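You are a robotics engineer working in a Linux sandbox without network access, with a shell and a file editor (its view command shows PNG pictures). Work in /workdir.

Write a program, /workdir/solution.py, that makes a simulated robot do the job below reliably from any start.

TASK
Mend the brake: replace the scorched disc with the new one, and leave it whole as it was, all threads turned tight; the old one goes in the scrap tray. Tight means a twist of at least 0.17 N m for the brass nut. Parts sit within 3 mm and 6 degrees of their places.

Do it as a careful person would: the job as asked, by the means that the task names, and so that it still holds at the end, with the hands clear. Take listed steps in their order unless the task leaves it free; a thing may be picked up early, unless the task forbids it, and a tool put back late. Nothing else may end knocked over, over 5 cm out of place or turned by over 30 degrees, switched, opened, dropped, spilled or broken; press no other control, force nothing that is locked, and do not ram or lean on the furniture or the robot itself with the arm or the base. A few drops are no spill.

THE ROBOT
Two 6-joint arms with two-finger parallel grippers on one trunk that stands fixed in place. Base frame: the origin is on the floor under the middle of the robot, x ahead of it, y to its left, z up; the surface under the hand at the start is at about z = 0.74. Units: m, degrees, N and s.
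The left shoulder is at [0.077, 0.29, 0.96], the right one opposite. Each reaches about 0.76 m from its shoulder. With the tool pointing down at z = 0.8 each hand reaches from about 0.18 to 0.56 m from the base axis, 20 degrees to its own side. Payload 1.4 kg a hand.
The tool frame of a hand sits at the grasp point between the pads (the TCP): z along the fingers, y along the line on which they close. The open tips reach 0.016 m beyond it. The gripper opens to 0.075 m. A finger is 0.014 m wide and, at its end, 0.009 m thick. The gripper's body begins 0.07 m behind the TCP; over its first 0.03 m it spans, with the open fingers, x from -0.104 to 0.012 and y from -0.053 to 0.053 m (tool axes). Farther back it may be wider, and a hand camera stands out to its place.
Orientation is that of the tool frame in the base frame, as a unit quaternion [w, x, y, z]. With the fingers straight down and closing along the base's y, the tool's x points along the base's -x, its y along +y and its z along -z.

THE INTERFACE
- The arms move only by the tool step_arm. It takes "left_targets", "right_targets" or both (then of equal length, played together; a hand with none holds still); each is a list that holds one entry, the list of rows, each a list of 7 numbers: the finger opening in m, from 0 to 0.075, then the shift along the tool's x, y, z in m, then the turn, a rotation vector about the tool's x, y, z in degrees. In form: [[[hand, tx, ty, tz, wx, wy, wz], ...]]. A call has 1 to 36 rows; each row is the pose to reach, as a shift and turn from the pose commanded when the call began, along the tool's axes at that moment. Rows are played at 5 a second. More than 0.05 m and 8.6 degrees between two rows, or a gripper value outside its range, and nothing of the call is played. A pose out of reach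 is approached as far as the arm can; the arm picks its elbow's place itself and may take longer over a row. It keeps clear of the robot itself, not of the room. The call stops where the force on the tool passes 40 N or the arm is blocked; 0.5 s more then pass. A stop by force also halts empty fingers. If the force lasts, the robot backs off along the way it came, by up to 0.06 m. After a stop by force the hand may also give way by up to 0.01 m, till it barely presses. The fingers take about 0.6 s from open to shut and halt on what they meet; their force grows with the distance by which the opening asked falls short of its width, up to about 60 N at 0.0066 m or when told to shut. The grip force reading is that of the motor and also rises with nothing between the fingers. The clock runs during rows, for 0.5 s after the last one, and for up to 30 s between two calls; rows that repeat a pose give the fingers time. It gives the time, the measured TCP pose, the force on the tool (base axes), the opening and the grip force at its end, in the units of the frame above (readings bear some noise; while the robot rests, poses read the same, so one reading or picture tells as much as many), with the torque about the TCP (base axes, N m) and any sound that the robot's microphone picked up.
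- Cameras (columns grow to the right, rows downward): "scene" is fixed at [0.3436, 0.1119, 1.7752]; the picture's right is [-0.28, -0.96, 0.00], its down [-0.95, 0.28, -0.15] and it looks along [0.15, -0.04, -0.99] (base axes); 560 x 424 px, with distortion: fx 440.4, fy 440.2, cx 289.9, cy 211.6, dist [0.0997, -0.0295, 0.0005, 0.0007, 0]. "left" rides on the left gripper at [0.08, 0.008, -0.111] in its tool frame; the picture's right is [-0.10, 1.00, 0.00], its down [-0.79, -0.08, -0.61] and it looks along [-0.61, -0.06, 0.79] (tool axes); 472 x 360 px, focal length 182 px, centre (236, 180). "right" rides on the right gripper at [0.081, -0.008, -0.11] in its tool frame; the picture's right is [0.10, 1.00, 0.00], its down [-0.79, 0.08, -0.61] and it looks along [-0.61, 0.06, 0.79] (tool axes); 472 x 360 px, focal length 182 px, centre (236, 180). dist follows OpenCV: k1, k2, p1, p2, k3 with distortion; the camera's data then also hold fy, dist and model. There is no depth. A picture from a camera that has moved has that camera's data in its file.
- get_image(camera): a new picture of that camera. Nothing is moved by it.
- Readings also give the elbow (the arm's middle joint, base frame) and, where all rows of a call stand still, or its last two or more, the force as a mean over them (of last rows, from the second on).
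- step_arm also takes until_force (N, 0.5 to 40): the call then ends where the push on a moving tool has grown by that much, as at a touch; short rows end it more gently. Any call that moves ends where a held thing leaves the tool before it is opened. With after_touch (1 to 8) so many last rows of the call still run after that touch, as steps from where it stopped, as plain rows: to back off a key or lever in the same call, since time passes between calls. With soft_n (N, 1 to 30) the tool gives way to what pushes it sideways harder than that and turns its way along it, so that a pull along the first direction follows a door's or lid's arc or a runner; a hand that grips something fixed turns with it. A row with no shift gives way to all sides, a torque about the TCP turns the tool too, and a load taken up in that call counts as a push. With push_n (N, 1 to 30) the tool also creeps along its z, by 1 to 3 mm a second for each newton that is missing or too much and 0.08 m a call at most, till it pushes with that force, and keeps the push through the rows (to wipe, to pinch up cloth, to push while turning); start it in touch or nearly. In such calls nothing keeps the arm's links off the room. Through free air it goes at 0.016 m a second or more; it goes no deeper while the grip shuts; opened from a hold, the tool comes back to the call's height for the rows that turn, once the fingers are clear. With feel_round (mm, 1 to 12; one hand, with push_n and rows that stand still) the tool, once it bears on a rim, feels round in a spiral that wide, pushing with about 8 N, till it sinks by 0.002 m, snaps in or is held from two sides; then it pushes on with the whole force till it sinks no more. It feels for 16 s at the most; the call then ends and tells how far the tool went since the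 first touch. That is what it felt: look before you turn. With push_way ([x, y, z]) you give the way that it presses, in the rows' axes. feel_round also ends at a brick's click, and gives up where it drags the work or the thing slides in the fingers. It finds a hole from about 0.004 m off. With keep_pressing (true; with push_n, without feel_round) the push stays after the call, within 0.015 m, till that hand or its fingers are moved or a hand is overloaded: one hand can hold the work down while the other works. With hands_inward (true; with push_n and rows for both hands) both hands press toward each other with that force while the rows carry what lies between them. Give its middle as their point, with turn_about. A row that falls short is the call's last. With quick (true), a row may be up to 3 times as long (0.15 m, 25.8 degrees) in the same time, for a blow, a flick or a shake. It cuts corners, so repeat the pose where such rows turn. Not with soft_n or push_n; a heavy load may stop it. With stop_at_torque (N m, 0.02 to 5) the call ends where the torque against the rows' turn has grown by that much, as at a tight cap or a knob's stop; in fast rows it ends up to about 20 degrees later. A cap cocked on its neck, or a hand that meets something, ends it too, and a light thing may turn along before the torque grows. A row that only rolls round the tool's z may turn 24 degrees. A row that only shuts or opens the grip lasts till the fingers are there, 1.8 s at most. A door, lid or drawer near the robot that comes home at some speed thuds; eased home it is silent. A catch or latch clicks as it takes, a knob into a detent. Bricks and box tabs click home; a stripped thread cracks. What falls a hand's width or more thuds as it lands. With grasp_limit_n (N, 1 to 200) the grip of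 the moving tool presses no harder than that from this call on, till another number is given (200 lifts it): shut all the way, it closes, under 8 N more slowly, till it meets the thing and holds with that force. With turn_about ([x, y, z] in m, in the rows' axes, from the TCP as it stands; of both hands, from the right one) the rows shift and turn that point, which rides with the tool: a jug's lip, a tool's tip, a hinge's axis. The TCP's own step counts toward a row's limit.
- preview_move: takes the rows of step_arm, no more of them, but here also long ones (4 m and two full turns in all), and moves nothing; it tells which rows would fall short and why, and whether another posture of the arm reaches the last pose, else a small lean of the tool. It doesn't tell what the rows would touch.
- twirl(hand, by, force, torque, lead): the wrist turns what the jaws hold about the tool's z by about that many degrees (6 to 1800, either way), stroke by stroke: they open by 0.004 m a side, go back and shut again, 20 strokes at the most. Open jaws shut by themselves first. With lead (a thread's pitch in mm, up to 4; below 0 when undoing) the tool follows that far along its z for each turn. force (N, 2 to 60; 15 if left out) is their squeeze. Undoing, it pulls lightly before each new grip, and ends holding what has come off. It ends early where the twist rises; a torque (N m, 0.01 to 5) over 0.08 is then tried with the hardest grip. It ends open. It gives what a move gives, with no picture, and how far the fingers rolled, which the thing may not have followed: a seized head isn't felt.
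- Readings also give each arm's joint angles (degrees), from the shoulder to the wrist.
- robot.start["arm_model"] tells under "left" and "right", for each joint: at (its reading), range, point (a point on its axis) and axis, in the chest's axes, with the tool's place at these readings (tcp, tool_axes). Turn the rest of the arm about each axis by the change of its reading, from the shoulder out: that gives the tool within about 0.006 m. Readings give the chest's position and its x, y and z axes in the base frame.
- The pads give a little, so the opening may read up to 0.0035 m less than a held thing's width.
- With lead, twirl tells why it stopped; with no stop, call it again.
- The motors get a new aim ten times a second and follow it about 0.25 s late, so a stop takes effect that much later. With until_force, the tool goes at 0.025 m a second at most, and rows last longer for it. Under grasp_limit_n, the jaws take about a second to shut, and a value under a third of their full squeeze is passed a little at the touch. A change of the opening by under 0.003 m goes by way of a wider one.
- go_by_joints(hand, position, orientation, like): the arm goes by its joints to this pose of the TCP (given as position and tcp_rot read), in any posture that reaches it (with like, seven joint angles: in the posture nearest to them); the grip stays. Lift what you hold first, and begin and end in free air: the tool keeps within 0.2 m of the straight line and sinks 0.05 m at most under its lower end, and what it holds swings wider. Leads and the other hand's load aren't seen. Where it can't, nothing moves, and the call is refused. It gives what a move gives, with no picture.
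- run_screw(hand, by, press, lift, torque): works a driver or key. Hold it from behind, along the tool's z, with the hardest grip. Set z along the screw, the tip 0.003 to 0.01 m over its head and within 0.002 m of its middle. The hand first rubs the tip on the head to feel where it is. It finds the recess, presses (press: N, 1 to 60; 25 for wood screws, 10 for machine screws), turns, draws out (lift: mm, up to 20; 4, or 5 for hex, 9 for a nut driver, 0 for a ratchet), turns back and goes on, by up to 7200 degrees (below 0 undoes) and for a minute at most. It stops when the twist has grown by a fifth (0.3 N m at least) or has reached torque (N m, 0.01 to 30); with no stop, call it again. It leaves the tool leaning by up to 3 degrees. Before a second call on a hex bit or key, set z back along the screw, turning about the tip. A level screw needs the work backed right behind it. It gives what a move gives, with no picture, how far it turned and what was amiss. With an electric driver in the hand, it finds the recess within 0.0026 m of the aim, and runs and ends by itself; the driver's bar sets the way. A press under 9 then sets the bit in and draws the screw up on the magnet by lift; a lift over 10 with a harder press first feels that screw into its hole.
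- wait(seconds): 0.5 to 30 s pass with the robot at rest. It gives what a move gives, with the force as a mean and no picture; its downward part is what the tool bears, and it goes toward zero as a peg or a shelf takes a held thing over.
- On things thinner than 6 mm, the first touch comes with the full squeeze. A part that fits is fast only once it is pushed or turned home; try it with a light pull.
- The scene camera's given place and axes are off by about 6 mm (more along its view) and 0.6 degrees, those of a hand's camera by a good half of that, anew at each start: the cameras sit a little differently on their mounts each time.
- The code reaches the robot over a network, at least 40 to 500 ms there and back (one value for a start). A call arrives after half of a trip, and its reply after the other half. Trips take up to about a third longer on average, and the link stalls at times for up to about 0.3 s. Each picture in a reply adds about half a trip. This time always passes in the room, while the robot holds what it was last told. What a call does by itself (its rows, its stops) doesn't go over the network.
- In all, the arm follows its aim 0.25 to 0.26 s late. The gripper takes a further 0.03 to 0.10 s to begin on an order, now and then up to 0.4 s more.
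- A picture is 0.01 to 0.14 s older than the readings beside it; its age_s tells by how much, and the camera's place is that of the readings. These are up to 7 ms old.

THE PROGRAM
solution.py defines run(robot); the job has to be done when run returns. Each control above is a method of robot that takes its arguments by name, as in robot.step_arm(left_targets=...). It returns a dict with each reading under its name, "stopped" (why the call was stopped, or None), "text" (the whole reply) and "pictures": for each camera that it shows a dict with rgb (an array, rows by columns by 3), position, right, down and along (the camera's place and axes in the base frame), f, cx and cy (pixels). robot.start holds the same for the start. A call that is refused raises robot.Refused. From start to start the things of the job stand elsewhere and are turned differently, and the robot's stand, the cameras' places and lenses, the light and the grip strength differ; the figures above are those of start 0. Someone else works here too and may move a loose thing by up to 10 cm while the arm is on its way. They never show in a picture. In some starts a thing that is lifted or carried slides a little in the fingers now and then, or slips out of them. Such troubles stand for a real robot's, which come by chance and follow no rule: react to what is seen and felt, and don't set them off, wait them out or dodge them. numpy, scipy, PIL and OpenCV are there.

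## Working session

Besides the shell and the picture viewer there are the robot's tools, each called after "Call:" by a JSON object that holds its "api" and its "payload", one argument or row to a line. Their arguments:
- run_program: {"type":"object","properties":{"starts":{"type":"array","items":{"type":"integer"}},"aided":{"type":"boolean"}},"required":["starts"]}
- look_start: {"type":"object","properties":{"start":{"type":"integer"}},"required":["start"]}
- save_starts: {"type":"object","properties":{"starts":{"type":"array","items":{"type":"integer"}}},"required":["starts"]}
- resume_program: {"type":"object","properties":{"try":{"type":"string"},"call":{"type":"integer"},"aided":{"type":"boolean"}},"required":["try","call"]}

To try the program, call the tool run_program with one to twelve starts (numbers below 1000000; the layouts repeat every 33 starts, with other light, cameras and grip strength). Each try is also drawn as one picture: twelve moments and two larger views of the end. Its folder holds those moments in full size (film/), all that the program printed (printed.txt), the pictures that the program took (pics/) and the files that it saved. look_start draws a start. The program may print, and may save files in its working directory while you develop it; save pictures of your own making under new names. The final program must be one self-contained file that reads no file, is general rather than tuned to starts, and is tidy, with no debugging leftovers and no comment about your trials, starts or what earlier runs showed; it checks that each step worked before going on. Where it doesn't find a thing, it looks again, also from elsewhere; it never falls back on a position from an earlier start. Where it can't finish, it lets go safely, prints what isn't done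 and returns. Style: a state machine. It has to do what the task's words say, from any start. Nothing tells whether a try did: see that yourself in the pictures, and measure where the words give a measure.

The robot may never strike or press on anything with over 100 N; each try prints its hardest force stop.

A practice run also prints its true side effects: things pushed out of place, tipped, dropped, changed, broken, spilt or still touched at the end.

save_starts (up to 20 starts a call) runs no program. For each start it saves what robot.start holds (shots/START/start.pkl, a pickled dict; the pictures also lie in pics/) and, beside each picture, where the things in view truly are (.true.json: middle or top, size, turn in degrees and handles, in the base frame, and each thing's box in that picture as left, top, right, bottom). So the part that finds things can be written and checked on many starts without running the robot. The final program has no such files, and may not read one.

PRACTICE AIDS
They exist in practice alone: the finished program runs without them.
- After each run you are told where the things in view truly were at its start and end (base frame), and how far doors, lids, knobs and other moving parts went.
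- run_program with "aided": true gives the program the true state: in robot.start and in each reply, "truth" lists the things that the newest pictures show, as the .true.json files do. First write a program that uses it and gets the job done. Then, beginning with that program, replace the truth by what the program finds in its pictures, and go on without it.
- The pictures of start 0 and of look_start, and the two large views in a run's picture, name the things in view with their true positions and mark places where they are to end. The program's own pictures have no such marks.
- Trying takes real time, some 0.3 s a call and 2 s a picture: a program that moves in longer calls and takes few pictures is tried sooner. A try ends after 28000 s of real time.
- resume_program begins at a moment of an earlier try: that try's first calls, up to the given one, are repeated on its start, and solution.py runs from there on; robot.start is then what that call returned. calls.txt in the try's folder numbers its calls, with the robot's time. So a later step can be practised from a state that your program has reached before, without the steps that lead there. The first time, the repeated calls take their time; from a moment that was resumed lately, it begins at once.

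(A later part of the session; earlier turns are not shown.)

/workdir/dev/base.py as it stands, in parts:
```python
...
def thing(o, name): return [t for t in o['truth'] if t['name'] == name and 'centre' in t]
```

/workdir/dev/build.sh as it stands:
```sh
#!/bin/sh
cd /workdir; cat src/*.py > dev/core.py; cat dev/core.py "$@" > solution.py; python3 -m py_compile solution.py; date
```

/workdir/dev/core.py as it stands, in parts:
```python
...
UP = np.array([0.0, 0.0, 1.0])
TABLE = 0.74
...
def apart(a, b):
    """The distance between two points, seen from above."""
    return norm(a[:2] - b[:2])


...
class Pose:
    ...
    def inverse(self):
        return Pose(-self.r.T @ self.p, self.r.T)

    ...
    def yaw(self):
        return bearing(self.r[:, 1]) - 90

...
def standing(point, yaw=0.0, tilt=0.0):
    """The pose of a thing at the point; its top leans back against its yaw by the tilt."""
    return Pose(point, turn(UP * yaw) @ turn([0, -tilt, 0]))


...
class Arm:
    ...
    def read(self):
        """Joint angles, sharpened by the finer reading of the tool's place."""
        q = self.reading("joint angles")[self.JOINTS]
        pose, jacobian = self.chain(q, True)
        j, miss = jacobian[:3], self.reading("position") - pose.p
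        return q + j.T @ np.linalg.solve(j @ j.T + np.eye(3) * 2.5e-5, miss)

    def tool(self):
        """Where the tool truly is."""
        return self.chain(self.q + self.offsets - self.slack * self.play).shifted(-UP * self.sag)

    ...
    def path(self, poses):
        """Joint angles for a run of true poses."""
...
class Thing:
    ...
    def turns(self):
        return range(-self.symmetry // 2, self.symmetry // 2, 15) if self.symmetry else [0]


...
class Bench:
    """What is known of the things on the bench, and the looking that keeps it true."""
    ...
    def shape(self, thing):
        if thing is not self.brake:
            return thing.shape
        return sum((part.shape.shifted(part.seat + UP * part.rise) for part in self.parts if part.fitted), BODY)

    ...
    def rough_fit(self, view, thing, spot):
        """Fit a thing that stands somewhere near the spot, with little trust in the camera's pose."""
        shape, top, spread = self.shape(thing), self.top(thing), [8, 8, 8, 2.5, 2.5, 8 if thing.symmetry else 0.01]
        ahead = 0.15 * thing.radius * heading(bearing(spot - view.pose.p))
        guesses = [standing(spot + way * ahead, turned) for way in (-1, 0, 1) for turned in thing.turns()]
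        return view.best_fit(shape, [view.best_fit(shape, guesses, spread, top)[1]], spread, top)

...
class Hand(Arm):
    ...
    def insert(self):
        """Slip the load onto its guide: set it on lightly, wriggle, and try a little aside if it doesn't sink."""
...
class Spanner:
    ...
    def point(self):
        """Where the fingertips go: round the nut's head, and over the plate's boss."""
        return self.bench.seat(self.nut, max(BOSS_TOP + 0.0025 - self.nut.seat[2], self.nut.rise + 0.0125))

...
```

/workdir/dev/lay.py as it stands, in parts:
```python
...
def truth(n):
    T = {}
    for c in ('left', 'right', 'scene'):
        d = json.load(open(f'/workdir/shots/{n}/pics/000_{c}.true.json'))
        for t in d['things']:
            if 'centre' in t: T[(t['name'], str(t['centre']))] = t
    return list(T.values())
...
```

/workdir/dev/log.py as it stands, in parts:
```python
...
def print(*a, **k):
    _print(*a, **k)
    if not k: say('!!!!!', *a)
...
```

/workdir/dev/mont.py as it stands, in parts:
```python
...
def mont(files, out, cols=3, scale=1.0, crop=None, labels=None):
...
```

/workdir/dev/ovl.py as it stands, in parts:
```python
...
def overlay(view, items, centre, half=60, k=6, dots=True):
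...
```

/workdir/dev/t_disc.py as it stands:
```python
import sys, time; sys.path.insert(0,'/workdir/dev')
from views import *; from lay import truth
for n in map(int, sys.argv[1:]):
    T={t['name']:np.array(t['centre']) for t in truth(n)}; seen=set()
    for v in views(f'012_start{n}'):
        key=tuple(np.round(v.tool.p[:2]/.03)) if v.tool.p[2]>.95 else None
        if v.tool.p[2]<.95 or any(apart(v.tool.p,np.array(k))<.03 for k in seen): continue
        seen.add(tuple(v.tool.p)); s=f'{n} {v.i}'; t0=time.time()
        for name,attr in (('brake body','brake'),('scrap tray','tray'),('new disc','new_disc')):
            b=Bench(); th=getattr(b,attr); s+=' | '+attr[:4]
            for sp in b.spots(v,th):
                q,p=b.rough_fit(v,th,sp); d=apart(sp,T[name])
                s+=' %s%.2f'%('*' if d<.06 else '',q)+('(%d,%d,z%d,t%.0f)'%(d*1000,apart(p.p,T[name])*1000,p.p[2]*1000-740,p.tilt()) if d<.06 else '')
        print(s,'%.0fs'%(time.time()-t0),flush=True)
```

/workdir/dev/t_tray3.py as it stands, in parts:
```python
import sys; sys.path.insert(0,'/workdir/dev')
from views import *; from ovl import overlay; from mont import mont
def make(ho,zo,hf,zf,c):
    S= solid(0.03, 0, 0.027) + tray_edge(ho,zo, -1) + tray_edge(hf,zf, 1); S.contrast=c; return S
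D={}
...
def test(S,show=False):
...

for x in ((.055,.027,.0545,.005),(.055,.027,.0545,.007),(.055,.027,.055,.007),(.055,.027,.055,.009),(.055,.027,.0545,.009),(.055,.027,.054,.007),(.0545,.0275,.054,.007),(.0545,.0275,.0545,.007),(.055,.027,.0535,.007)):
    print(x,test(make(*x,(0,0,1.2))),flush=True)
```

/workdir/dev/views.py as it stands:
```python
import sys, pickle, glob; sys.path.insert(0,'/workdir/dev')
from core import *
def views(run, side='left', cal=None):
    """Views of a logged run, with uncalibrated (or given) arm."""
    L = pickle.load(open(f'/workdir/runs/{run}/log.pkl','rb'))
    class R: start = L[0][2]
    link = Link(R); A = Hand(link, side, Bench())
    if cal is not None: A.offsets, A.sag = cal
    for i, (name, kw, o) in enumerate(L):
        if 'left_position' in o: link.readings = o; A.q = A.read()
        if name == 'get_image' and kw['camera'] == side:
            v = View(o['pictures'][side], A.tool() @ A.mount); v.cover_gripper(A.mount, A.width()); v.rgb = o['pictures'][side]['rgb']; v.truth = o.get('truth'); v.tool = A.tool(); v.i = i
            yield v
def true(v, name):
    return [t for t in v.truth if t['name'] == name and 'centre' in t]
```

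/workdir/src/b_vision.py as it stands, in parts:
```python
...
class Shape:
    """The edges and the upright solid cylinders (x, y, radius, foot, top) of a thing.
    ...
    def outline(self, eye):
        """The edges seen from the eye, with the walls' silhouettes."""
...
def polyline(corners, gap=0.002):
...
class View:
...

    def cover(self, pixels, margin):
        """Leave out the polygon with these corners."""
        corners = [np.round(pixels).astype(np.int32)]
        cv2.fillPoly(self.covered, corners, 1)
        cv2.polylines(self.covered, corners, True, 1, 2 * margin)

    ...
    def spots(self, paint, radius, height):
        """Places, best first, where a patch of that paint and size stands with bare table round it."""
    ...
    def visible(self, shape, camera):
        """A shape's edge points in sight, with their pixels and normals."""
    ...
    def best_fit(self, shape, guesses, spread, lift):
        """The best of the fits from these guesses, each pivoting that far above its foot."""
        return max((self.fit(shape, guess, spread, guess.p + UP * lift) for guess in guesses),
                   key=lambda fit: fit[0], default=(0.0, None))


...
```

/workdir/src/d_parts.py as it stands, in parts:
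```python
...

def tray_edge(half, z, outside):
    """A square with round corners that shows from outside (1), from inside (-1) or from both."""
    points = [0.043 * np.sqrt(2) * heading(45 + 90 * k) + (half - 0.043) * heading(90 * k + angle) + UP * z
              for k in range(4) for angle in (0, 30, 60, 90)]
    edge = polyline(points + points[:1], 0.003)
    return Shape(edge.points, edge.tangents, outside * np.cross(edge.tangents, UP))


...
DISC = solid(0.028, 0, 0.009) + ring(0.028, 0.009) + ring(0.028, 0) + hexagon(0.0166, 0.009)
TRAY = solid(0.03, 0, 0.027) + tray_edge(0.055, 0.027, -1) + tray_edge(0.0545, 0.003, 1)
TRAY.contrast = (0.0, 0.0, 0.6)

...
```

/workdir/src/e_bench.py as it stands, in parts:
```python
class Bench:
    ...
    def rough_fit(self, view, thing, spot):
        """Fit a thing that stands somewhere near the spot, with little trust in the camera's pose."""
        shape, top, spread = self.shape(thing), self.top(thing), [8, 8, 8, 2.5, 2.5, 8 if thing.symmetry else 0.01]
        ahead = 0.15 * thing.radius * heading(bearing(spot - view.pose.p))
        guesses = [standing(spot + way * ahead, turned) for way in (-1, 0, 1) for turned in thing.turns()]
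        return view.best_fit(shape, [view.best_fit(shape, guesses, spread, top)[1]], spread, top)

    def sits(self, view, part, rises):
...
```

View /workdir/pics/tray.png

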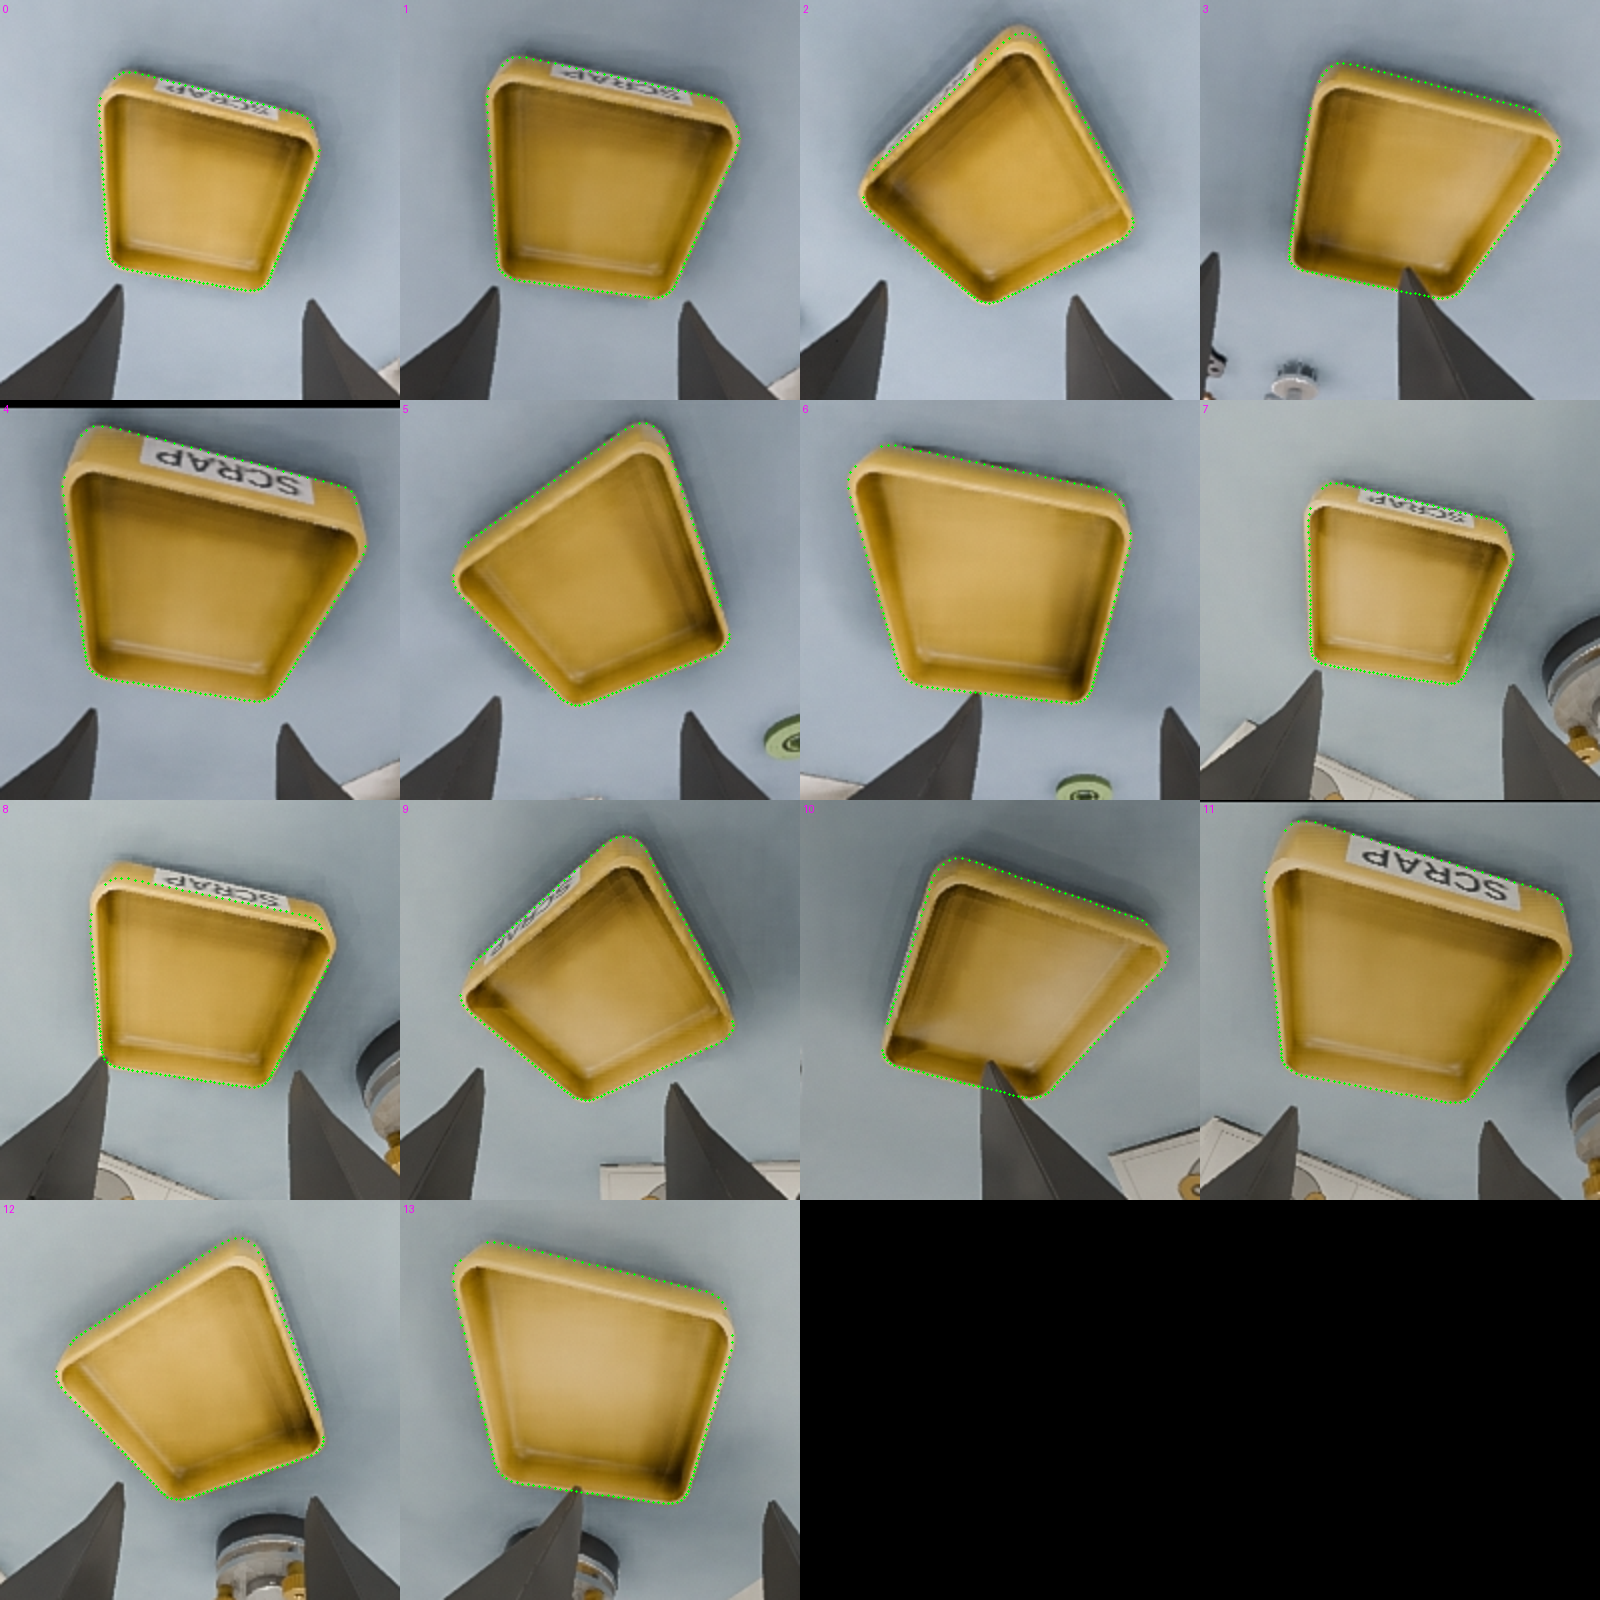

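```bash
cd /workdir && export OMP_NUM_THREADS=1 && python3 - <<'EOF'
import sys; sys.path.insert(0,'/workdir/dev'); from sub import sub
sub('d_parts.py',
('''def tray_edge(half, z, outside):
    """A square with round corners that shows from outside (1), from inside (-1) or from both."""
''','''def tray_edge(half, z, outside, label=0.0):
    """A square with round corners that shows from outside (1) or inside (-1), less the part that a label takes."""
'''),
('''    return Shape(edge.points, edge.tangents, outside * np.cross(edge.tangents, UP))
''','''    keep = np.abs(edge.points[:, :2]).min(1) >= label
    return Shape(edge.points[keep], edge.tangents[keep], outside * np.cross(edge.tangents[keep], UP))
'''),
('''tray_edge(0.055, 0.027, -1) + tray_edge(0.0545, 0.003, 1)
TRAY.contrast = (0.0, 0.0, 0.6)''','''tray_edge(0.0545, 0.0275, -1) + tray_edge(0.054, 0.006, 1, 0.032)
TRAY.contrast = (0.0, 0.0, 1.0)'''),
("    edge = polyline(points + points[:1], 0.003)","    edge = polyline(points + points[:1])"))
s=open('dev/t_tray3.py').read()
s=s[:s.index('for x in ((.055')].replace("tray_edge(hf,zf, 1)","tray_edge(hf,zf, 1,.032)")
s+='''
for x in ((.0545,.0275,.054,.006),(.0545,.0275,.054,.004),(.0545,.0275,.054,.008),(.0545,.0275,.055,.006),(.055,.027,.0545,.006),(.0545,.0275,.053,.006)):
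    print(x,test(make(*x,(0,0,1.))),flush=True)
'''
open('dev/t_tray3.py','w').write(s)
EOF
dev/build.sh; python3 dev/t_tray3.py | cut -c1-250
```

```text
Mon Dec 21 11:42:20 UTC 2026
(0.0545, 0.0275, 0.054, 0.006) q0.88/0.86 miss 0.97 sag 4 | q0.88/0.84 miss 0.83 sag 3 | q0.83/0.80 miss 1.19 sag -0 | q0.88/0.86 miss 0.74 sag 6
(0.0545, 0.0275, 0.054, 0.004) q0.87/0.86 miss 1.35 sag 5 | q0.87/0.82 miss 1.09 sag 4 | q0.83/0.80 miss 1.32 sag 1 | q0.88/0.85 miss 1.02 sag 6
(0.0545, 0.0275, 0.054, 0.008) q0.86/0.84 miss 0.92 sag 2 | q0.87/0.85 miss 0.85 sag 1 | q0.81/0.77 miss 1.24 sag 1 | q0.87/0.85 miss 0.89 sag 6
(0.0545, 0.0275, 0.055, 0.006) q0.86/0.83 miss 1.64 sag 10 | q0.86/0.80 miss 1.41 sag 7 | q0.81/0.79 miss 1.43 sag 3 | q0.86/0.81 miss 1.26 sag 6
(0.055, 0.027, 0.0545, 0.006) q0.87/0.86 miss 1.00 sag 3 | q0.87/0.84 miss 0.85 sag 2 | q0.82/0.79 miss 1.23 sag -1 | q0.88/0.84 miss 0.84 sag 7
(0.0545, 0.0275, 0.053, 0.006) q0.85/0.82 miss 1.11 sag -4 | q0.84/0.78 miss 1.15 sag -2 | q0.80/0.76 miss 1.43 sag -3 | q0.86/0.84 miss 1.10 sag 6
```

```bash
cd /workdir && export OMP_NUM_THREADS=1 && sed -i 's/tray_edge(0.054, 0.006, 1, 0.032)/tray_edge(0.054, 0.007, 1, 0.032)/' src/d_parts.py && dev/build.sh && (python3 dev/t_disc.py 6 23 24 16 29 13 > /tmp/a.txt & python3 dev/t_disc.py 15 31 19 17 5 26 > /tmp/b.txt; wait; cat /tmp/a.txt /tmp/b.txt)
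```

```text
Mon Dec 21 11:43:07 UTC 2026
6 3 | brak 0.14 0.20 *0.49(13,6,z-11,t1) 0.13 0.09 | tray *0.86(9,14,z-8,t4) | new_ *0.78(29,21,z-2,t1) 11s
23 3 | brak 0.30 *0.68(7,10,z-3,t2) 0.24 0.08 0.21 | tray *0.89(13,2,z9,t1) 0.75 | new_ *0.89(9,9,z0,t2) 10s
23 23 | brak *0.63(23,3,z0,t5) 0.34 0.11 0.22 0.11 | tray 0.78 *0.88(19,2,z10,t1) | new_ *0.86(13,10,z0,t1) 10s
23 25 | brak *0.74(20,14,z-9,t2) 0.10 0.25 0.07 0.00 | tray | new_ *0.86(10,10,z-1,t0) 9s
23 27 | brak *0.71(14,12,z-4,t2) 0.23 0.00 0.15 0.18 | tray 0.74 *0.43(24,22,z7,t2) | new_ *0.89(12,11,z0,t1) 10s
24 3 | brak *0.61(5,4,z-3,t3) 0.00 0.15 0.05 0.13 | tray *0.52(54,37,z-10,t1) | new_ *0.74(10,13,z-5,t2) 9s
16 3 | brak *0.39(25,5,z-18,t1) 0.17 0.04 0.13 0.04 | tray *0.81(25,6,z-10,t2) | new_ *0.65(15,0,z-18,t1) 11s
16 36 | brak *0.23(44,25,z-2,t2) 0.15 0.19 0.02 0.00 | tray *0.82(15,10,z-8,t2) 0.34 | new_ *0.77(22,14,z-4,t2) 10s
16 42 | brak 0.26 0.05 0.19 0.09 0.07 | tray *0.37(42,43,z-6,t1) | new_ *0.60(21,5,z-18,t2) 9s
16 48 | brak *0.32(21,17,z-20,t5) 0.19 0.29 0.13 0.07 | tray *0.82(24,4,z-13,t2) | new_ *0.63(15,1,z-17,t1) 11s
29 3 | brak *0.58(13,8,z-5,t4) 0.00 0.25 0.08 0.12 | tray 0.35 | new_ *0.82(14,16,z1,t4) 11s
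29 9 | brak *0.43(21,17,z5,t5) 0.29 0.00 0.16 0.13 | tray 0.69 | new_ *0.81(27,30,z4,t4) 10s
29 15 | brak *0.20(48,38,z-1,t2) 0.22 0.00 0.09 0.23 | tray | new_ *0.76(5,7,z0,t3) 9s
29 21 | brak *0.60(34,15,z-12,t4) 0.22 0.17 0.23 0.11 | tray 0.78 | new_ *0.77(8,10,z-4,t3) 10s
13 3 | brak 0.22 *0.54(6,5,z-9,t2) 0.04 0.07 0.16 | tray *0.90(41,8,z0,t1) 0.17 | new_ *0.80(9,7,z-7,t2) 10s
13 23 | brak 0.23 *0.29(29,16,z7,t3) 0.20 0.02 0.10 | tray *0.89(56,11,z1,t2) *0.44(43,29,z4,t2) 0.02 | new_ *0.87(6,6,z-2,t2) 11s
13 25 | brak 0.21 0.11 *0.00(42,29,z0,t2) 0.16 | tray *0.90(23,5,z-2,t2) | new_ *0.77(20,7,z-8,t1) 9s
13 27 | brak *0.57(17,6,z-12,t2) 0.21 0.20 0.09 0.24 | tray *0.91(22,8,z-3,t1) 0.13 *0.15(54,37,z2,t1) | new_ *0.80(15,11,z-8,t2) 11s
15 3 | brak *0.68(18,15,z0,t4) 0.20 0.23 0.05 0.14 | tray *0.87(38,20,z6,t3) | new_ *0.84(19,19,z-2,t2) 10s
15 9 | brak *0.65(19,16,z2,t3) 0.22 0.31 0.09 0.04 | tray *0.87(37,22,z1,t3) | new_ *0.87(19,17,z-4,t3) 10s
15 15 | brak *0.66(8,13,z0,t4) 0.28 0.34 0.17 0.19 | tray *0.88(6,15,z10,t2) | new_ *0.82(16,16,z-1,t3) 9s
31 3 | brak 0.37 *0.70(6,8,z-1,t2) 0.11 0.24 0.14 | tray *0.86(38,7,z2,t1) | new_ *0.85(17,14,z1,t2) 9s
31 21 | brak *0.37(23,14,z-6,t2) 0.00 0.17 0.11 0.02 | tray *0.82(55,32,z-8,t8) | new_ *0.90(14,17,z-1,t2) 9s
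31 23 | brak *0.57(19,5,z-12,t2) 0.25 0.06 0.09 0.14 | tray *0.23(15,10,z-3,t0) | new_ 10s
31 25 | brak *0.69(6,10,z-2,t2) 0.22 0.15 0.23 0.09 | tray *0.90(24,9,z5,t1) 0.47 | new_ *0.92(18,21,z-1,t1) 12s
19 3 | brak *0.72(21,25,z9,t5) 0.19 0.25 0.06 0.10 | tray 0.79 *0.44(29,8,z12,t1) 0.06 | new_ *0.91(22,15,z3,t4) 11s
19 9 | brak *0.41(20,13,z-11,t4) 0.32 0.23 0.10 0.10 | tray *0.88(45,6,z0,t4) *0.48(43,32,z4,t4) | new_ *0.90(6,1,z-7,t4) 12s
19 15 | brak 0.23 *0.74(37,39,z2,t7) 0.00 0.00 0.10 | tray *0.00(13,14,z0,t0) | new_ 7s
19 21 | brak *0.73(30,35,z9,t5) 0.20 0.15 0.20 0.20 | tray 0.78 0.18 *0.57(16,24,z8,t10) | new_ *0.91(33,28,z10,t5) 0.28 13s
17 3 | brak 0.18 *0.64(14,4,z-10,t2) 0.22 0.23 0.09 | tray *0.90(48,35,z-13,t3) | new_ *0.77(31,24,z-5,t2) 11s
5 3 | brak *0.57(13,4,z-3,t2) 0.25 0.18 0.21 0.22 | tray *0.89(18,8,z-5,t0) | new_ *0.85(3,3,z-2,t1) 11s
26 3 | brak *0.58(5,15,z-4,t2) 0.23 0.14 0.10 0.20 | tray *0.90(43,16,z4,t2) | new_ *0.73(16,18,z-6,t3) 10s
26 9 | brak *0.28(13,5,z-2,t3) 0.10 0.14 0.03 0.03 | tray 0.75 | new_ 11s
26 15 | brak *0.62(22,14,z-12,t3) 0.27 0.00 0.12 0.04 | tray *0.92(3,15,z0,t2) | new_ *0.64(20,11,z-6,t0) 8s
26 55 | brak *0.30(10,14,z-9,t3) 0.22 0.24 0.19 0.13 | tray *0.89(25,20,z0,t2) | new_ *0.69(21,19,z-11,t2) 11s
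```

```bash
cd /workdir && export OMP_NUM_THREADS=1 && cat > dev/t_tray5.py <<'EOF'
import sys, time; sys.path.insert(0,'/workdir/dev')
from views import *; from lay import truth; from mont import mont
from PIL import Image, ImageDraw
ims=[];lab=[]
for n,i in ((23,3),(23,23),(23,27),(29,9),(29,21),(19,3),(19,21),(26,9),(24,3),(29,3),(16,42),(31,21)):
    T={t['name']:np.array(t['centre']) for t in truth(n)}
    v=[v for v in views(f'012_start{n}') if v.i==i][0]
    b=Bench(); im=Image.fromarray(v.rgb); d=ImageDraw.Draw(im)
    for sp in b.spots(v,b.tray):
        q,p=b.rough_fit(v,b.tray,sp); c=p.inverse()@v.pose
        pts=v.visible(TRAY,c)[1]
        print(n,i,'%.2f'%q,np.round(sp[:2],2),np.round(p.p,2),T['scrap tray'][:2],len(pts),len(TRAY.outline(c.p)[0]))
        for x,y in pts: d.point((x,y),fill=(255,0,0))
    ims.append(np.array(im)); lab.append(f'{n} {i}')
mont(ims,'pics/a.png',cols=4,labels=lab)
EOF
python3 dev/t_tray5.py
```

```text
23 3 0.89 [ 0.57 -0.2 ] [ 0.58 -0.21  0.75] [ 0.582 -0.203] 108 129
23 3 0.75 [ 0.62 -0.28] [ 0.63 -0.26  0.72] [ 0.582 -0.203] 121 129
23 23 0.78 [ 0.64 -0.27] [ 0.62 -0.27  0.72] [ 0.582 -0.203] 129 129
23 23 0.88 [ 0.58 -0.18] [ 0.58 -0.2   0.75] [ 0.582 -0.203] 129 129
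23 27 0.74 [ 0.63 -0.26] [ 0.62 -0.26  0.71] [ 0.582 -0.203] 129 129
23 27 0.43 [ 0.57 -0.19] [ 0.57 -0.18  0.75] [ 0.582 -0.203] 129 129
29 9 0.69 [ 0.66 -0.12] [ 0.67 -0.09  0.73] [ 0.601 -0.064] 73 129
29 21 0.78 [ 0.65 -0.11] [ 0.64 -0.09  0.72] [ 0.601 -0.064] 97 129
19 3 0.79 [ 0.56 -0.13] [ 0.57 -0.12  0.73] [ 0.538 -0.068] 63 129
19 3 0.44 [ 0.52 -0.04] [ 0.53 -0.06  0.75] [ 0.538 -0.068] 64 129
19 3 0.06 [0.31 0.21] [0.31 0.21 0.74] [ 0.538 -0.068] 84 161
19 21 0.78 [ 0.61 -0.14] [ 0.59 -0.12  0.73] [ 0.538 -0.068] 129 129
19 21 0.18 [0.31 0.13] [0.29 0.12 0.74] [ 0.538 -0.068] 90 193
19 21 0.57 [ 0.54 -0.08] [ 0.55 -0.09  0.75] [ 0.538 -0.068] 129 129
26 9 0.75 [ 0.55 -0.05] [ 0.55 -0.05  0.71] [0.501 0.005] 129 129
24 3 0.52 [ 0.67 -0.05] [ 0.66 -0.06  0.73] [ 0.62  -0.067] 43 129
29 3 0.35 [ 0.67 -0.05] [ 0.66 -0.06  0.73] [ 0.601 -0.064] 45 129
16 42 0.37 [ 0.53 -0.11] [ 0.52 -0.12  0.73] [ 0.541 -0.152] 54 129
31 21 0.82 [ 0.58 -0.1 ] [ 0.57 -0.08  0.73] [ 0.542 -0.054] 129 129
```

View /workdir/pics/a.png

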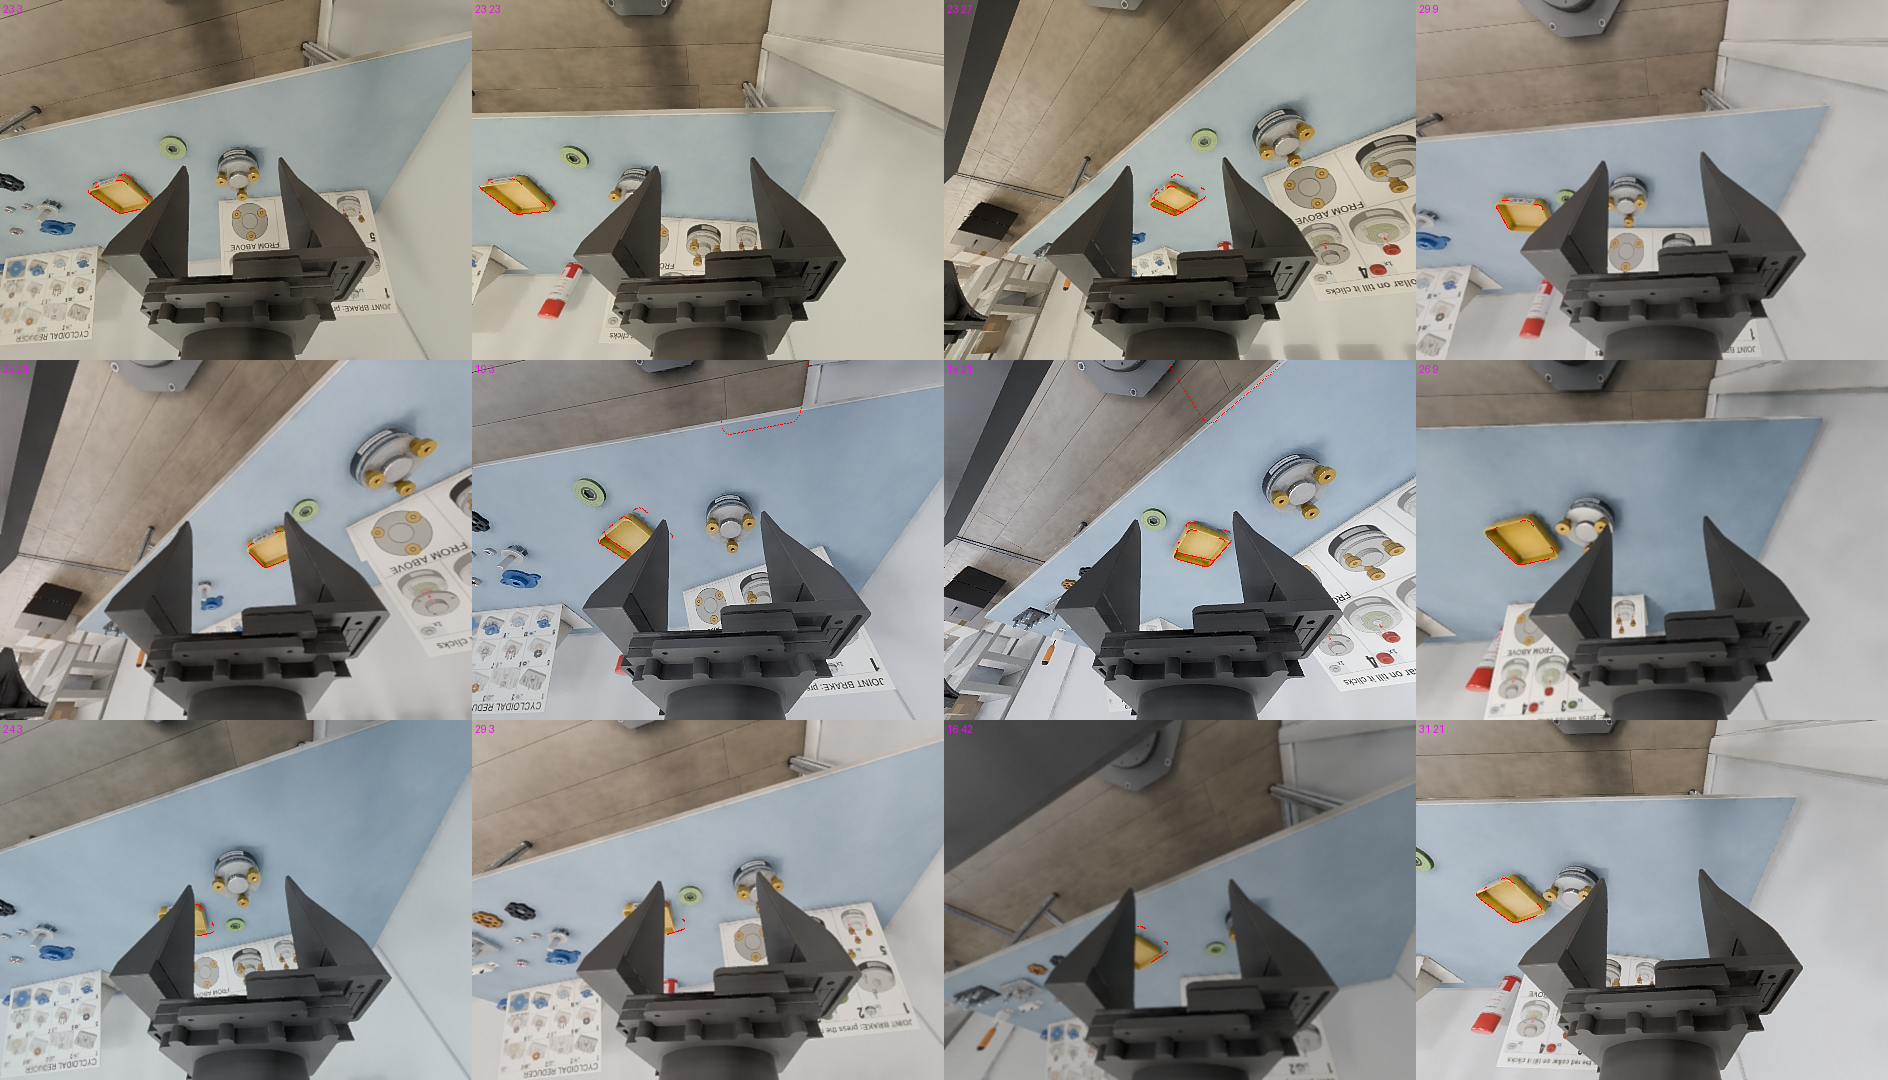

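```bash
cd /workdir && export OMP_NUM_THREADS=1 && python3 - <<'EOF'
import sys; sys.path.insert(0,'/workdir/dev'); from sub import sub
sub('e_bench.py',
('''        guesses = [standing(spot + way * ahead, turned) for way in (-1, 0, 1) for turned in thing.turns()]
        return view.best_fit(shape, [view.best_fit(shape, guesses, spread, top)[1]], spread, top)
''','''        guesses = [standing(view.slid(spot + way * ahead, lift, top / 2), turned)
                   for way, lift in ((-1, 0), (0, -0.012), (1, 0)) for turned in thing.turns()]
        quality, pose = view.best_fit(shape, guesses, spread, top)
        if quality > 0.15:
            guesses = [standing(view.slid(pose.p, TABLE + lift - pose.p[2], top / 2), pose.yaw())
                       for lift in (-0.02, -0.01, 0, 0.01)]
            pose = view.best_fit(shape, [pose] + guesses, spread, top)[1]
        return view.best_fit(shape, [pose], spread, top)
'''))
sub('b_vision.py',
('''    def cover(self, pixels, margin):''','''    def slid(self, point, lift, over=0.0):
        """The point, lifted so that what is that far over it stays on its line of sight."""
        ray = point + UP * over - self.pose.p
        return point + ray * lift / ray[2]

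    def cover(self, pixels, margin):'''))
EOF
dev/build.sh && (python3 dev/t_disc.py 6 23 24 16 29 13 > /tmp/a.txt & python3 dev/t_disc.py 15 31 19 17 5 26 > /tmp/b.txt; wait; cat /tmp/a.txt /tmp/b.txt)
```

```text
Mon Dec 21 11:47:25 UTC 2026
6 3 | brak 0.14 0.21 *0.50(13,6,z-11,t2) 0.13 0.09 | tray *0.86(9,14,z-8,t4) | new_ *0.81(29,6,z-20,t2) 14s
23 3 | brak 0.30 *0.68(7,10,z-3,t2) 0.24 0.08 0.22 | tray *0.90(13,2,z9,t1) 0.76 | new_ *0.89(9,9,z-1,t2) 16s
23 23 | brak *0.70(23,11,z-3,t3) 0.33 0.10 0.19 0.12 | tray 0.88 *0.88(19,2,z10,t1) | new_ *0.86(13,10,z0,t1) 17s
23 25 | brak *0.74(20,18,z-13,t3) 0.12 0.25 0.11 0.00 | tray | new_ *0.85(10,11,z-3,t1) 11s
23 27 | brak *0.71(14,12,z-4,t2) 0.25 0.00 0.15 0.14 | tray 0.90 *0.48(24,29,z-20,t2) | new_ *0.89(12,12,z0,t2) 15s
24 3 | brak *0.61(5,5,z-3,t3) 0.00 0.17 0.05 0.14 | tray *0.53(54,27,z-1,t0) | new_ *0.73(10,15,z-8,t3) 12s
16 3 | brak *0.40(25,8,z-22,t1) 0.18 0.04 0.13 0.04 | tray *0.82(25,7,z-10,t2) | new_ *0.67(15,6,z-23,t0) 16s
16 36 | brak *0.26(44,6,z-31,t4) 0.15 0.19 0.02 0.00 | tray *0.82(15,10,z-8,t2) 0.39 | new_ *0.79(22,5,z-14,t3) 13s
16 42 | brak 0.24 0.05 0.20 0.10 0.00 | tray *0.37(42,29,z-18,t1) | new_ *0.66(21,8,z-26,t1) 10s
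16 48 | brak *0.40(21,5,z-15,t1) 0.18 0.29 0.13 0.06 | tray *0.82(24,4,z-13,t2) | new_ *0.64(15,6,z-21,t1) 15s
29 3 | brak *0.58(13,8,z-5,t4) 0.00 0.25 0.08 0.15 | tray 0.40 | new_ *0.81(14,16,z1,t4) 12s
29 9 | brak *0.56(21,26,z-1,t5) 0.29 0.00 0.18 0.14 | tray 0.73 | new_ *0.82(27,28,z6,t4) 12s
29 15 | brak *0.22(48,28,z-19,t2) 0.23 0.00 0.09 0.22 | tray | new_ *0.75(5,8,z0,t3) 11s
29 21 | brak *0.59(34,15,z-12,t3) 0.22 0.18 0.00 0.11 | tray 0.90 | new_ *0.77(8,10,z-4,t3) 13s
13 3 | brak 0.22 *0.55(6,5,z-9,t2) 0.04 0.07 0.16 | tray *0.90(41,7,z0,t1) 0.18 | new_ *0.80(9,7,z-7,t2) 13s
13 23 | brak 0.23 *0.54(29,13,z-7,t2) 0.19 0.02 0.10 | tray *0.90(56,9,z3,t1) *0.46(43,25,z-22,t2) 0.02 | new_ *0.87(6,6,z-2,t2) 14s
13 25 | brak 0.23 0.12 *0.00(42,29,z0,t2) 0.16 | tray *0.92(23,4,z-4,t1) | new_ *0.78(20,7,z-9,t1) 11s
13 27 | brak *0.57(17,6,z-12,t2) 0.21 0.22 0.09 0.26 | tray *0.91(22,8,z-3,t1) 0.13 *0.15(54,37,z2,t1) | new_ *0.79(15,11,z-9,t2) 15s
15 3 | brak *0.68(18,15,z0,t4) 0.19 0.23 0.05 0.12 | tray *0.87(38,20,z6,t2) | new_ *0.84(19,19,z-2,t2) 14s
15 9 | brak *0.65(19,16,z1,t3) 0.23 0.30 0.09 0.04 | tray *0.87(37,22,z1,t3) | new_ *0.87(19,17,z-4,t3) 16s
15 15 | brak *0.66(8,13,z0,t4) 0.36 0.34 0.17 0.19 | tray *0.88(6,15,z10,t2) | new_ *0.83(16,16,z-1,t4) 16s
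31 3 | brak 0.36 *0.69(6,8,z0,t2) 0.11 0.25 0.18 | tray *0.87(38,5,z4,t1) | new_ *0.85(17,14,z1,t2) 14s
31 21 | brak *0.37(23,13,z-16,t4) 0.00 0.23 0.11 0.02 | tray *0.87(55,8,z2,t1) | new_ *0.91(14,30,z-10,t3) 15s
31 23 | brak *0.57(19,7,z-13,t2) 0.25 0.06 0.09 0.14 | tray *0.28(15,10,z-19,t0) | new_ 13s
31 25 | brak *0.69(6,10,z-2,t2) 0.23 0.15 0.24 0.09 | tray *0.90(24,9,z5,t1) 0.51 | new_ *0.92(18,31,z-10,t3) 15s
19 3 | brak *0.72(21,25,z9,t5) 0.19 0.30 0.06 0.10 | tray 0.93 *0.54(29,28,z-16,t1) 0.06 | new_ *0.91(22,15,z4,t4) 14s
19 9 | brak *0.47(20,16,z-20,t7) 0.35 0.23 0.11 0.10 | tray *0.89(45,3,z2,t4) *0.49(43,32,z4,t4) | new_ *0.90(6,2,z-8,t4) 13s
19 15 | brak 0.23 *0.74(37,34,z7,t5) 0.29 0.00 0.10 | tray *0.00(13,14,z0,t0) | new_ 9s
19 21 | brak *0.73(30,35,z9,t5) 0.21 0.15 0.22 0.21 | tray 0.93 0.19 *0.63(16,26,z6,t12) | new_ *0.91(33,28,z10,t5) 0.31 14s
17 3 | brak 0.22 *0.64(14,3,z-10,t2) 0.22 0.29 0.09 | tray *0.89(48,34,z-15,t2) | new_ *0.77(31,19,z-22,t0) 13s
5 3 | brak *0.57(13,4,z-3,t2) 0.25 0.24 0.21 0.26 | tray *0.89(18,8,z-5,t0) | new_ *0.85(3,3,z-2,t2) 14s
26 3 | brak *0.58(5,15,z-4,t3) 0.22 0.15 0.17 0.22 | tray *0.90(43,17,z4,t2) | new_ *0.74(16,20,z-9,t4) 14s
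26 9 | brak *0.29(13,13,z-16,t2) 0.13 0.14 0.03 0.03 | tray 0.91 | new_ 13s
26 15 | brak *0.62(22,14,z-14,t2) 0.28 0.00 0.12 0.04 | tray *0.92(3,15,z0,t2) | new_ *0.69(20,21,z-22,t3) 9s
26 55 | brak *0.52(10,18,z-8,t3) 0.23 0.23 0.19 0.11 | tray *0.89(25,20,z0,t2) | new_ *0.71(21,20,z-14,t3) 15s
```

```bash
cd /workdir && export OMP_NUM_THREADS=1 && grep -v "overviews\|rest<\|withdraw" runs/012_start16/dev.txt | cut -c1-200 | head -24; cat > dev/t_b.py <<'EOF'
import sys, time; sys.path.insert(0,'/workdir/dev')
from views import *; from lay import truth; from mont import mont; from ovl import overlay
ims=[]
for n,ii in ((16,(3,5,7,9,11,13)),(6,(3,)),(13,(3,))):
  T={t['name']:np.array(t['centre']) for t in truth(n)}
  for v in views(f'012_start{n}'):
    if v.i not in ii: continue
    b=Bench(); c=[b.rough_fit(v,b.brake,sp) for sp in b.spots(v,b.brake) if apart(sp,T['brake body'])<.06]
    if not c: continue
    q,p=max(c,key=lambda f:f[0]); print(n,v.i,q,p.p,v.tool.p)
    for dots in (0,1): ims.append(overlay(v,[(b.shape(b.brake),p)],p.p+UP*.035,half=50,k=4,dots=dots))
mont(ims,'pics/a.png',cols=4)
EOF
python3 dev/t_b.py
```

```text
-1 ===== calibrate brake real 1
3    truth D 640 56 744 y-151 | P 555 160 788 y-90 | N 594 160 798 y-90 | N 535 194 798 y-90 | N 535 126 798 y-90 | B 555 160 767 y-90 | T 541 -152 754 y-72
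4 calibrate_on<<genexpr> t 13.8 l [543.3 184.2 913.2] y-13 [-0.1 -0.1 -0.1  0.  -0.1  0.1] F [-4.5, 0.3, -0.7] Mz 0.04 op 0.0751 0.0 
5 !!!!! calibrate: the left arm does not reach [0.555 0.112 0.913]
6 ===== calibrate brake real 27
9 calibrate_on<<genexpr> t 29.8 l [545.1 183.4 915.7] y-13 [ 0.2 -0.4  2.4  0.  -0.2  0.1] F [-8.7, 1.0, -2.0] Mz 0.03 op 0.0751 0.0 
10 !!!!! calibrate: the left arm does not reach [0.557 0.111 0.915]
11 ===== calibrate brake real 48
14 calibrate_on<<genexpr> t 45.6 l [542.2 184.3 913.9] y-14 [-3.3  0.4  0.6 -0.1  0.2 -0.1] F [-8.2, 1.6, -2.3] Mz 0.05 op 0.0751 0.0 
15  cal 1 q [0.39 0.44 0.4  0.45 0.4  0.46] miss 0.00 560.0 163.8 740.0 y-0.1 t0.0 off [ 0.  -0.1 -0.1 -0.7  0.9 -0.4] sag -2.7 play 0.14
16 calibrate_on<<genexpr> t 51.5 l [556.2 165.2 876. ] y-15 [ 0.5  0.2  2.6 -0.1 -0.4  0. ] F [-5.6, 1.4, -0.4] Mz 0.0 op 0.0751 0.1 
18 calibrate_on<<genexpr> t 56.1 l [555.2 167.1 857.8] y-65 [-2.7 -1.2 -0.5  0.2  0.1 -0.2] F [-9.6, 1.5, -1.7] Mz 0.01 op 0.0751 0.0 
20 calibrate_on<<genexpr> t 60.5 l [529.8 177.1 852. ] y-105 [-1.2  1.6 -6.2  0.2  1.1  0.2] F [5.3, -1.3, -0.6] Mz 0.03 op 0.0751 0.0 
22 calibrate_on<<genexpr> t 66.7 l [553.3 166.7 854.9] y-15 [ 0.1  1.  -3.5 -0.1  0.3  0.1] F [6.4, -0.9, -0.1] Mz -0.05 op 0.0751 0.0 
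24 calibrate_on<<genexpr> t 71.3 l [556.4 158.9 863.3] y35 [ 0.5 -2.1  4.9 -0.3 -0.5 -0.2] F [-8.3, 1.7, -0.4] Mz -0.02 op 0.0751 0.1 
26 calibrate_on<<genexpr> t 75.7 l [527.6 167.6 854.3] y75 [-1.5 -0.9 -4.  -0.1  0.5 -0. ] F [7.0, -2.5, 0.1] Mz -0.04 op 0.0751 0.1 
27 !!!!! calibrate: the left arm does not reach [0.538 0.095 0.858]
28 ===== calibrate brake real 112
31 calibrate_on<<genexpr> t 90.4 l [544.4 182.1 915.1] y-14 [ 0.3 -0.1  1.8  0.1 -0.2 -0. ] F [-9.7, 1.2, -2.8] Mz 0.06 op 0.0751 0.1 
33 calibrate_on<<genexpr> t 98.2 l [504.7 508.4 914.8] y25 [ -2.3 -11.7   1.5  -1.2   0.9  -1.1] F [-6.1, -6.7, -0.2] Mz -0.08 op 0.0746 0.2 
37 calibrate_on<<genexpr> t 111.4 l [495.7  57.3 915.2] y-29 [ 0.7 -1.5  1.9 -0.2 -0.   0.1] F [-7.0, 4.9, -1.7] Mz 0.01 op 0.0751 0.1 
39 calibrate_on<<genexpr> t 117.9 l [325.2 -56.7 909.1] y-53 [-1.9 -0.3 -4.2  0.4  0.3 -0.1] F [4.4, -5.3, 0.8] Mz -0.04 op 0.0751 0.1 
43 calibrate_on<<genexpr> t 133.2 l [528.1 459.8 915.9] y19 [-1.   1.   2.6 -0.  -0.1  0. ] F [-8.0, -3.6, -2.5] Mz -0.08 op 0.0751 0.1 
45 calibrate_on<<genexpr> t 140.0 l [318.9 391.4 913.8] y20 [ 0.6 -0.4  0.5  0.1 -0.4  0.1] F [2.5, 1.1, 1.3] Mz 0.06 op 0.0751 0.0 
16 3 0.40282993879097334 [0.56367505 0.16118926 0.71765417] [0.36495298 0.13153052 0.97432722]
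16 5 0.4397011093873966 [0.55253344 0.16077683 0.73596771] [0.54356818 0.18539855 0.9131713 ]
16 13 0.3907121667165669 [0.55900516 0.16307294 0.72249522] [0.36896206 0.12831922 0.97769812]
6 3 0.4983243012216663 [0.5102861  0.11367579 0.72888258] [0.36935781 0.12907466 0.9750557 ]
13 3 0.5464050158262731 [0.55846374 0.1551618  0.73036113] [0.36712616 0.12881365 0.97555133]
```

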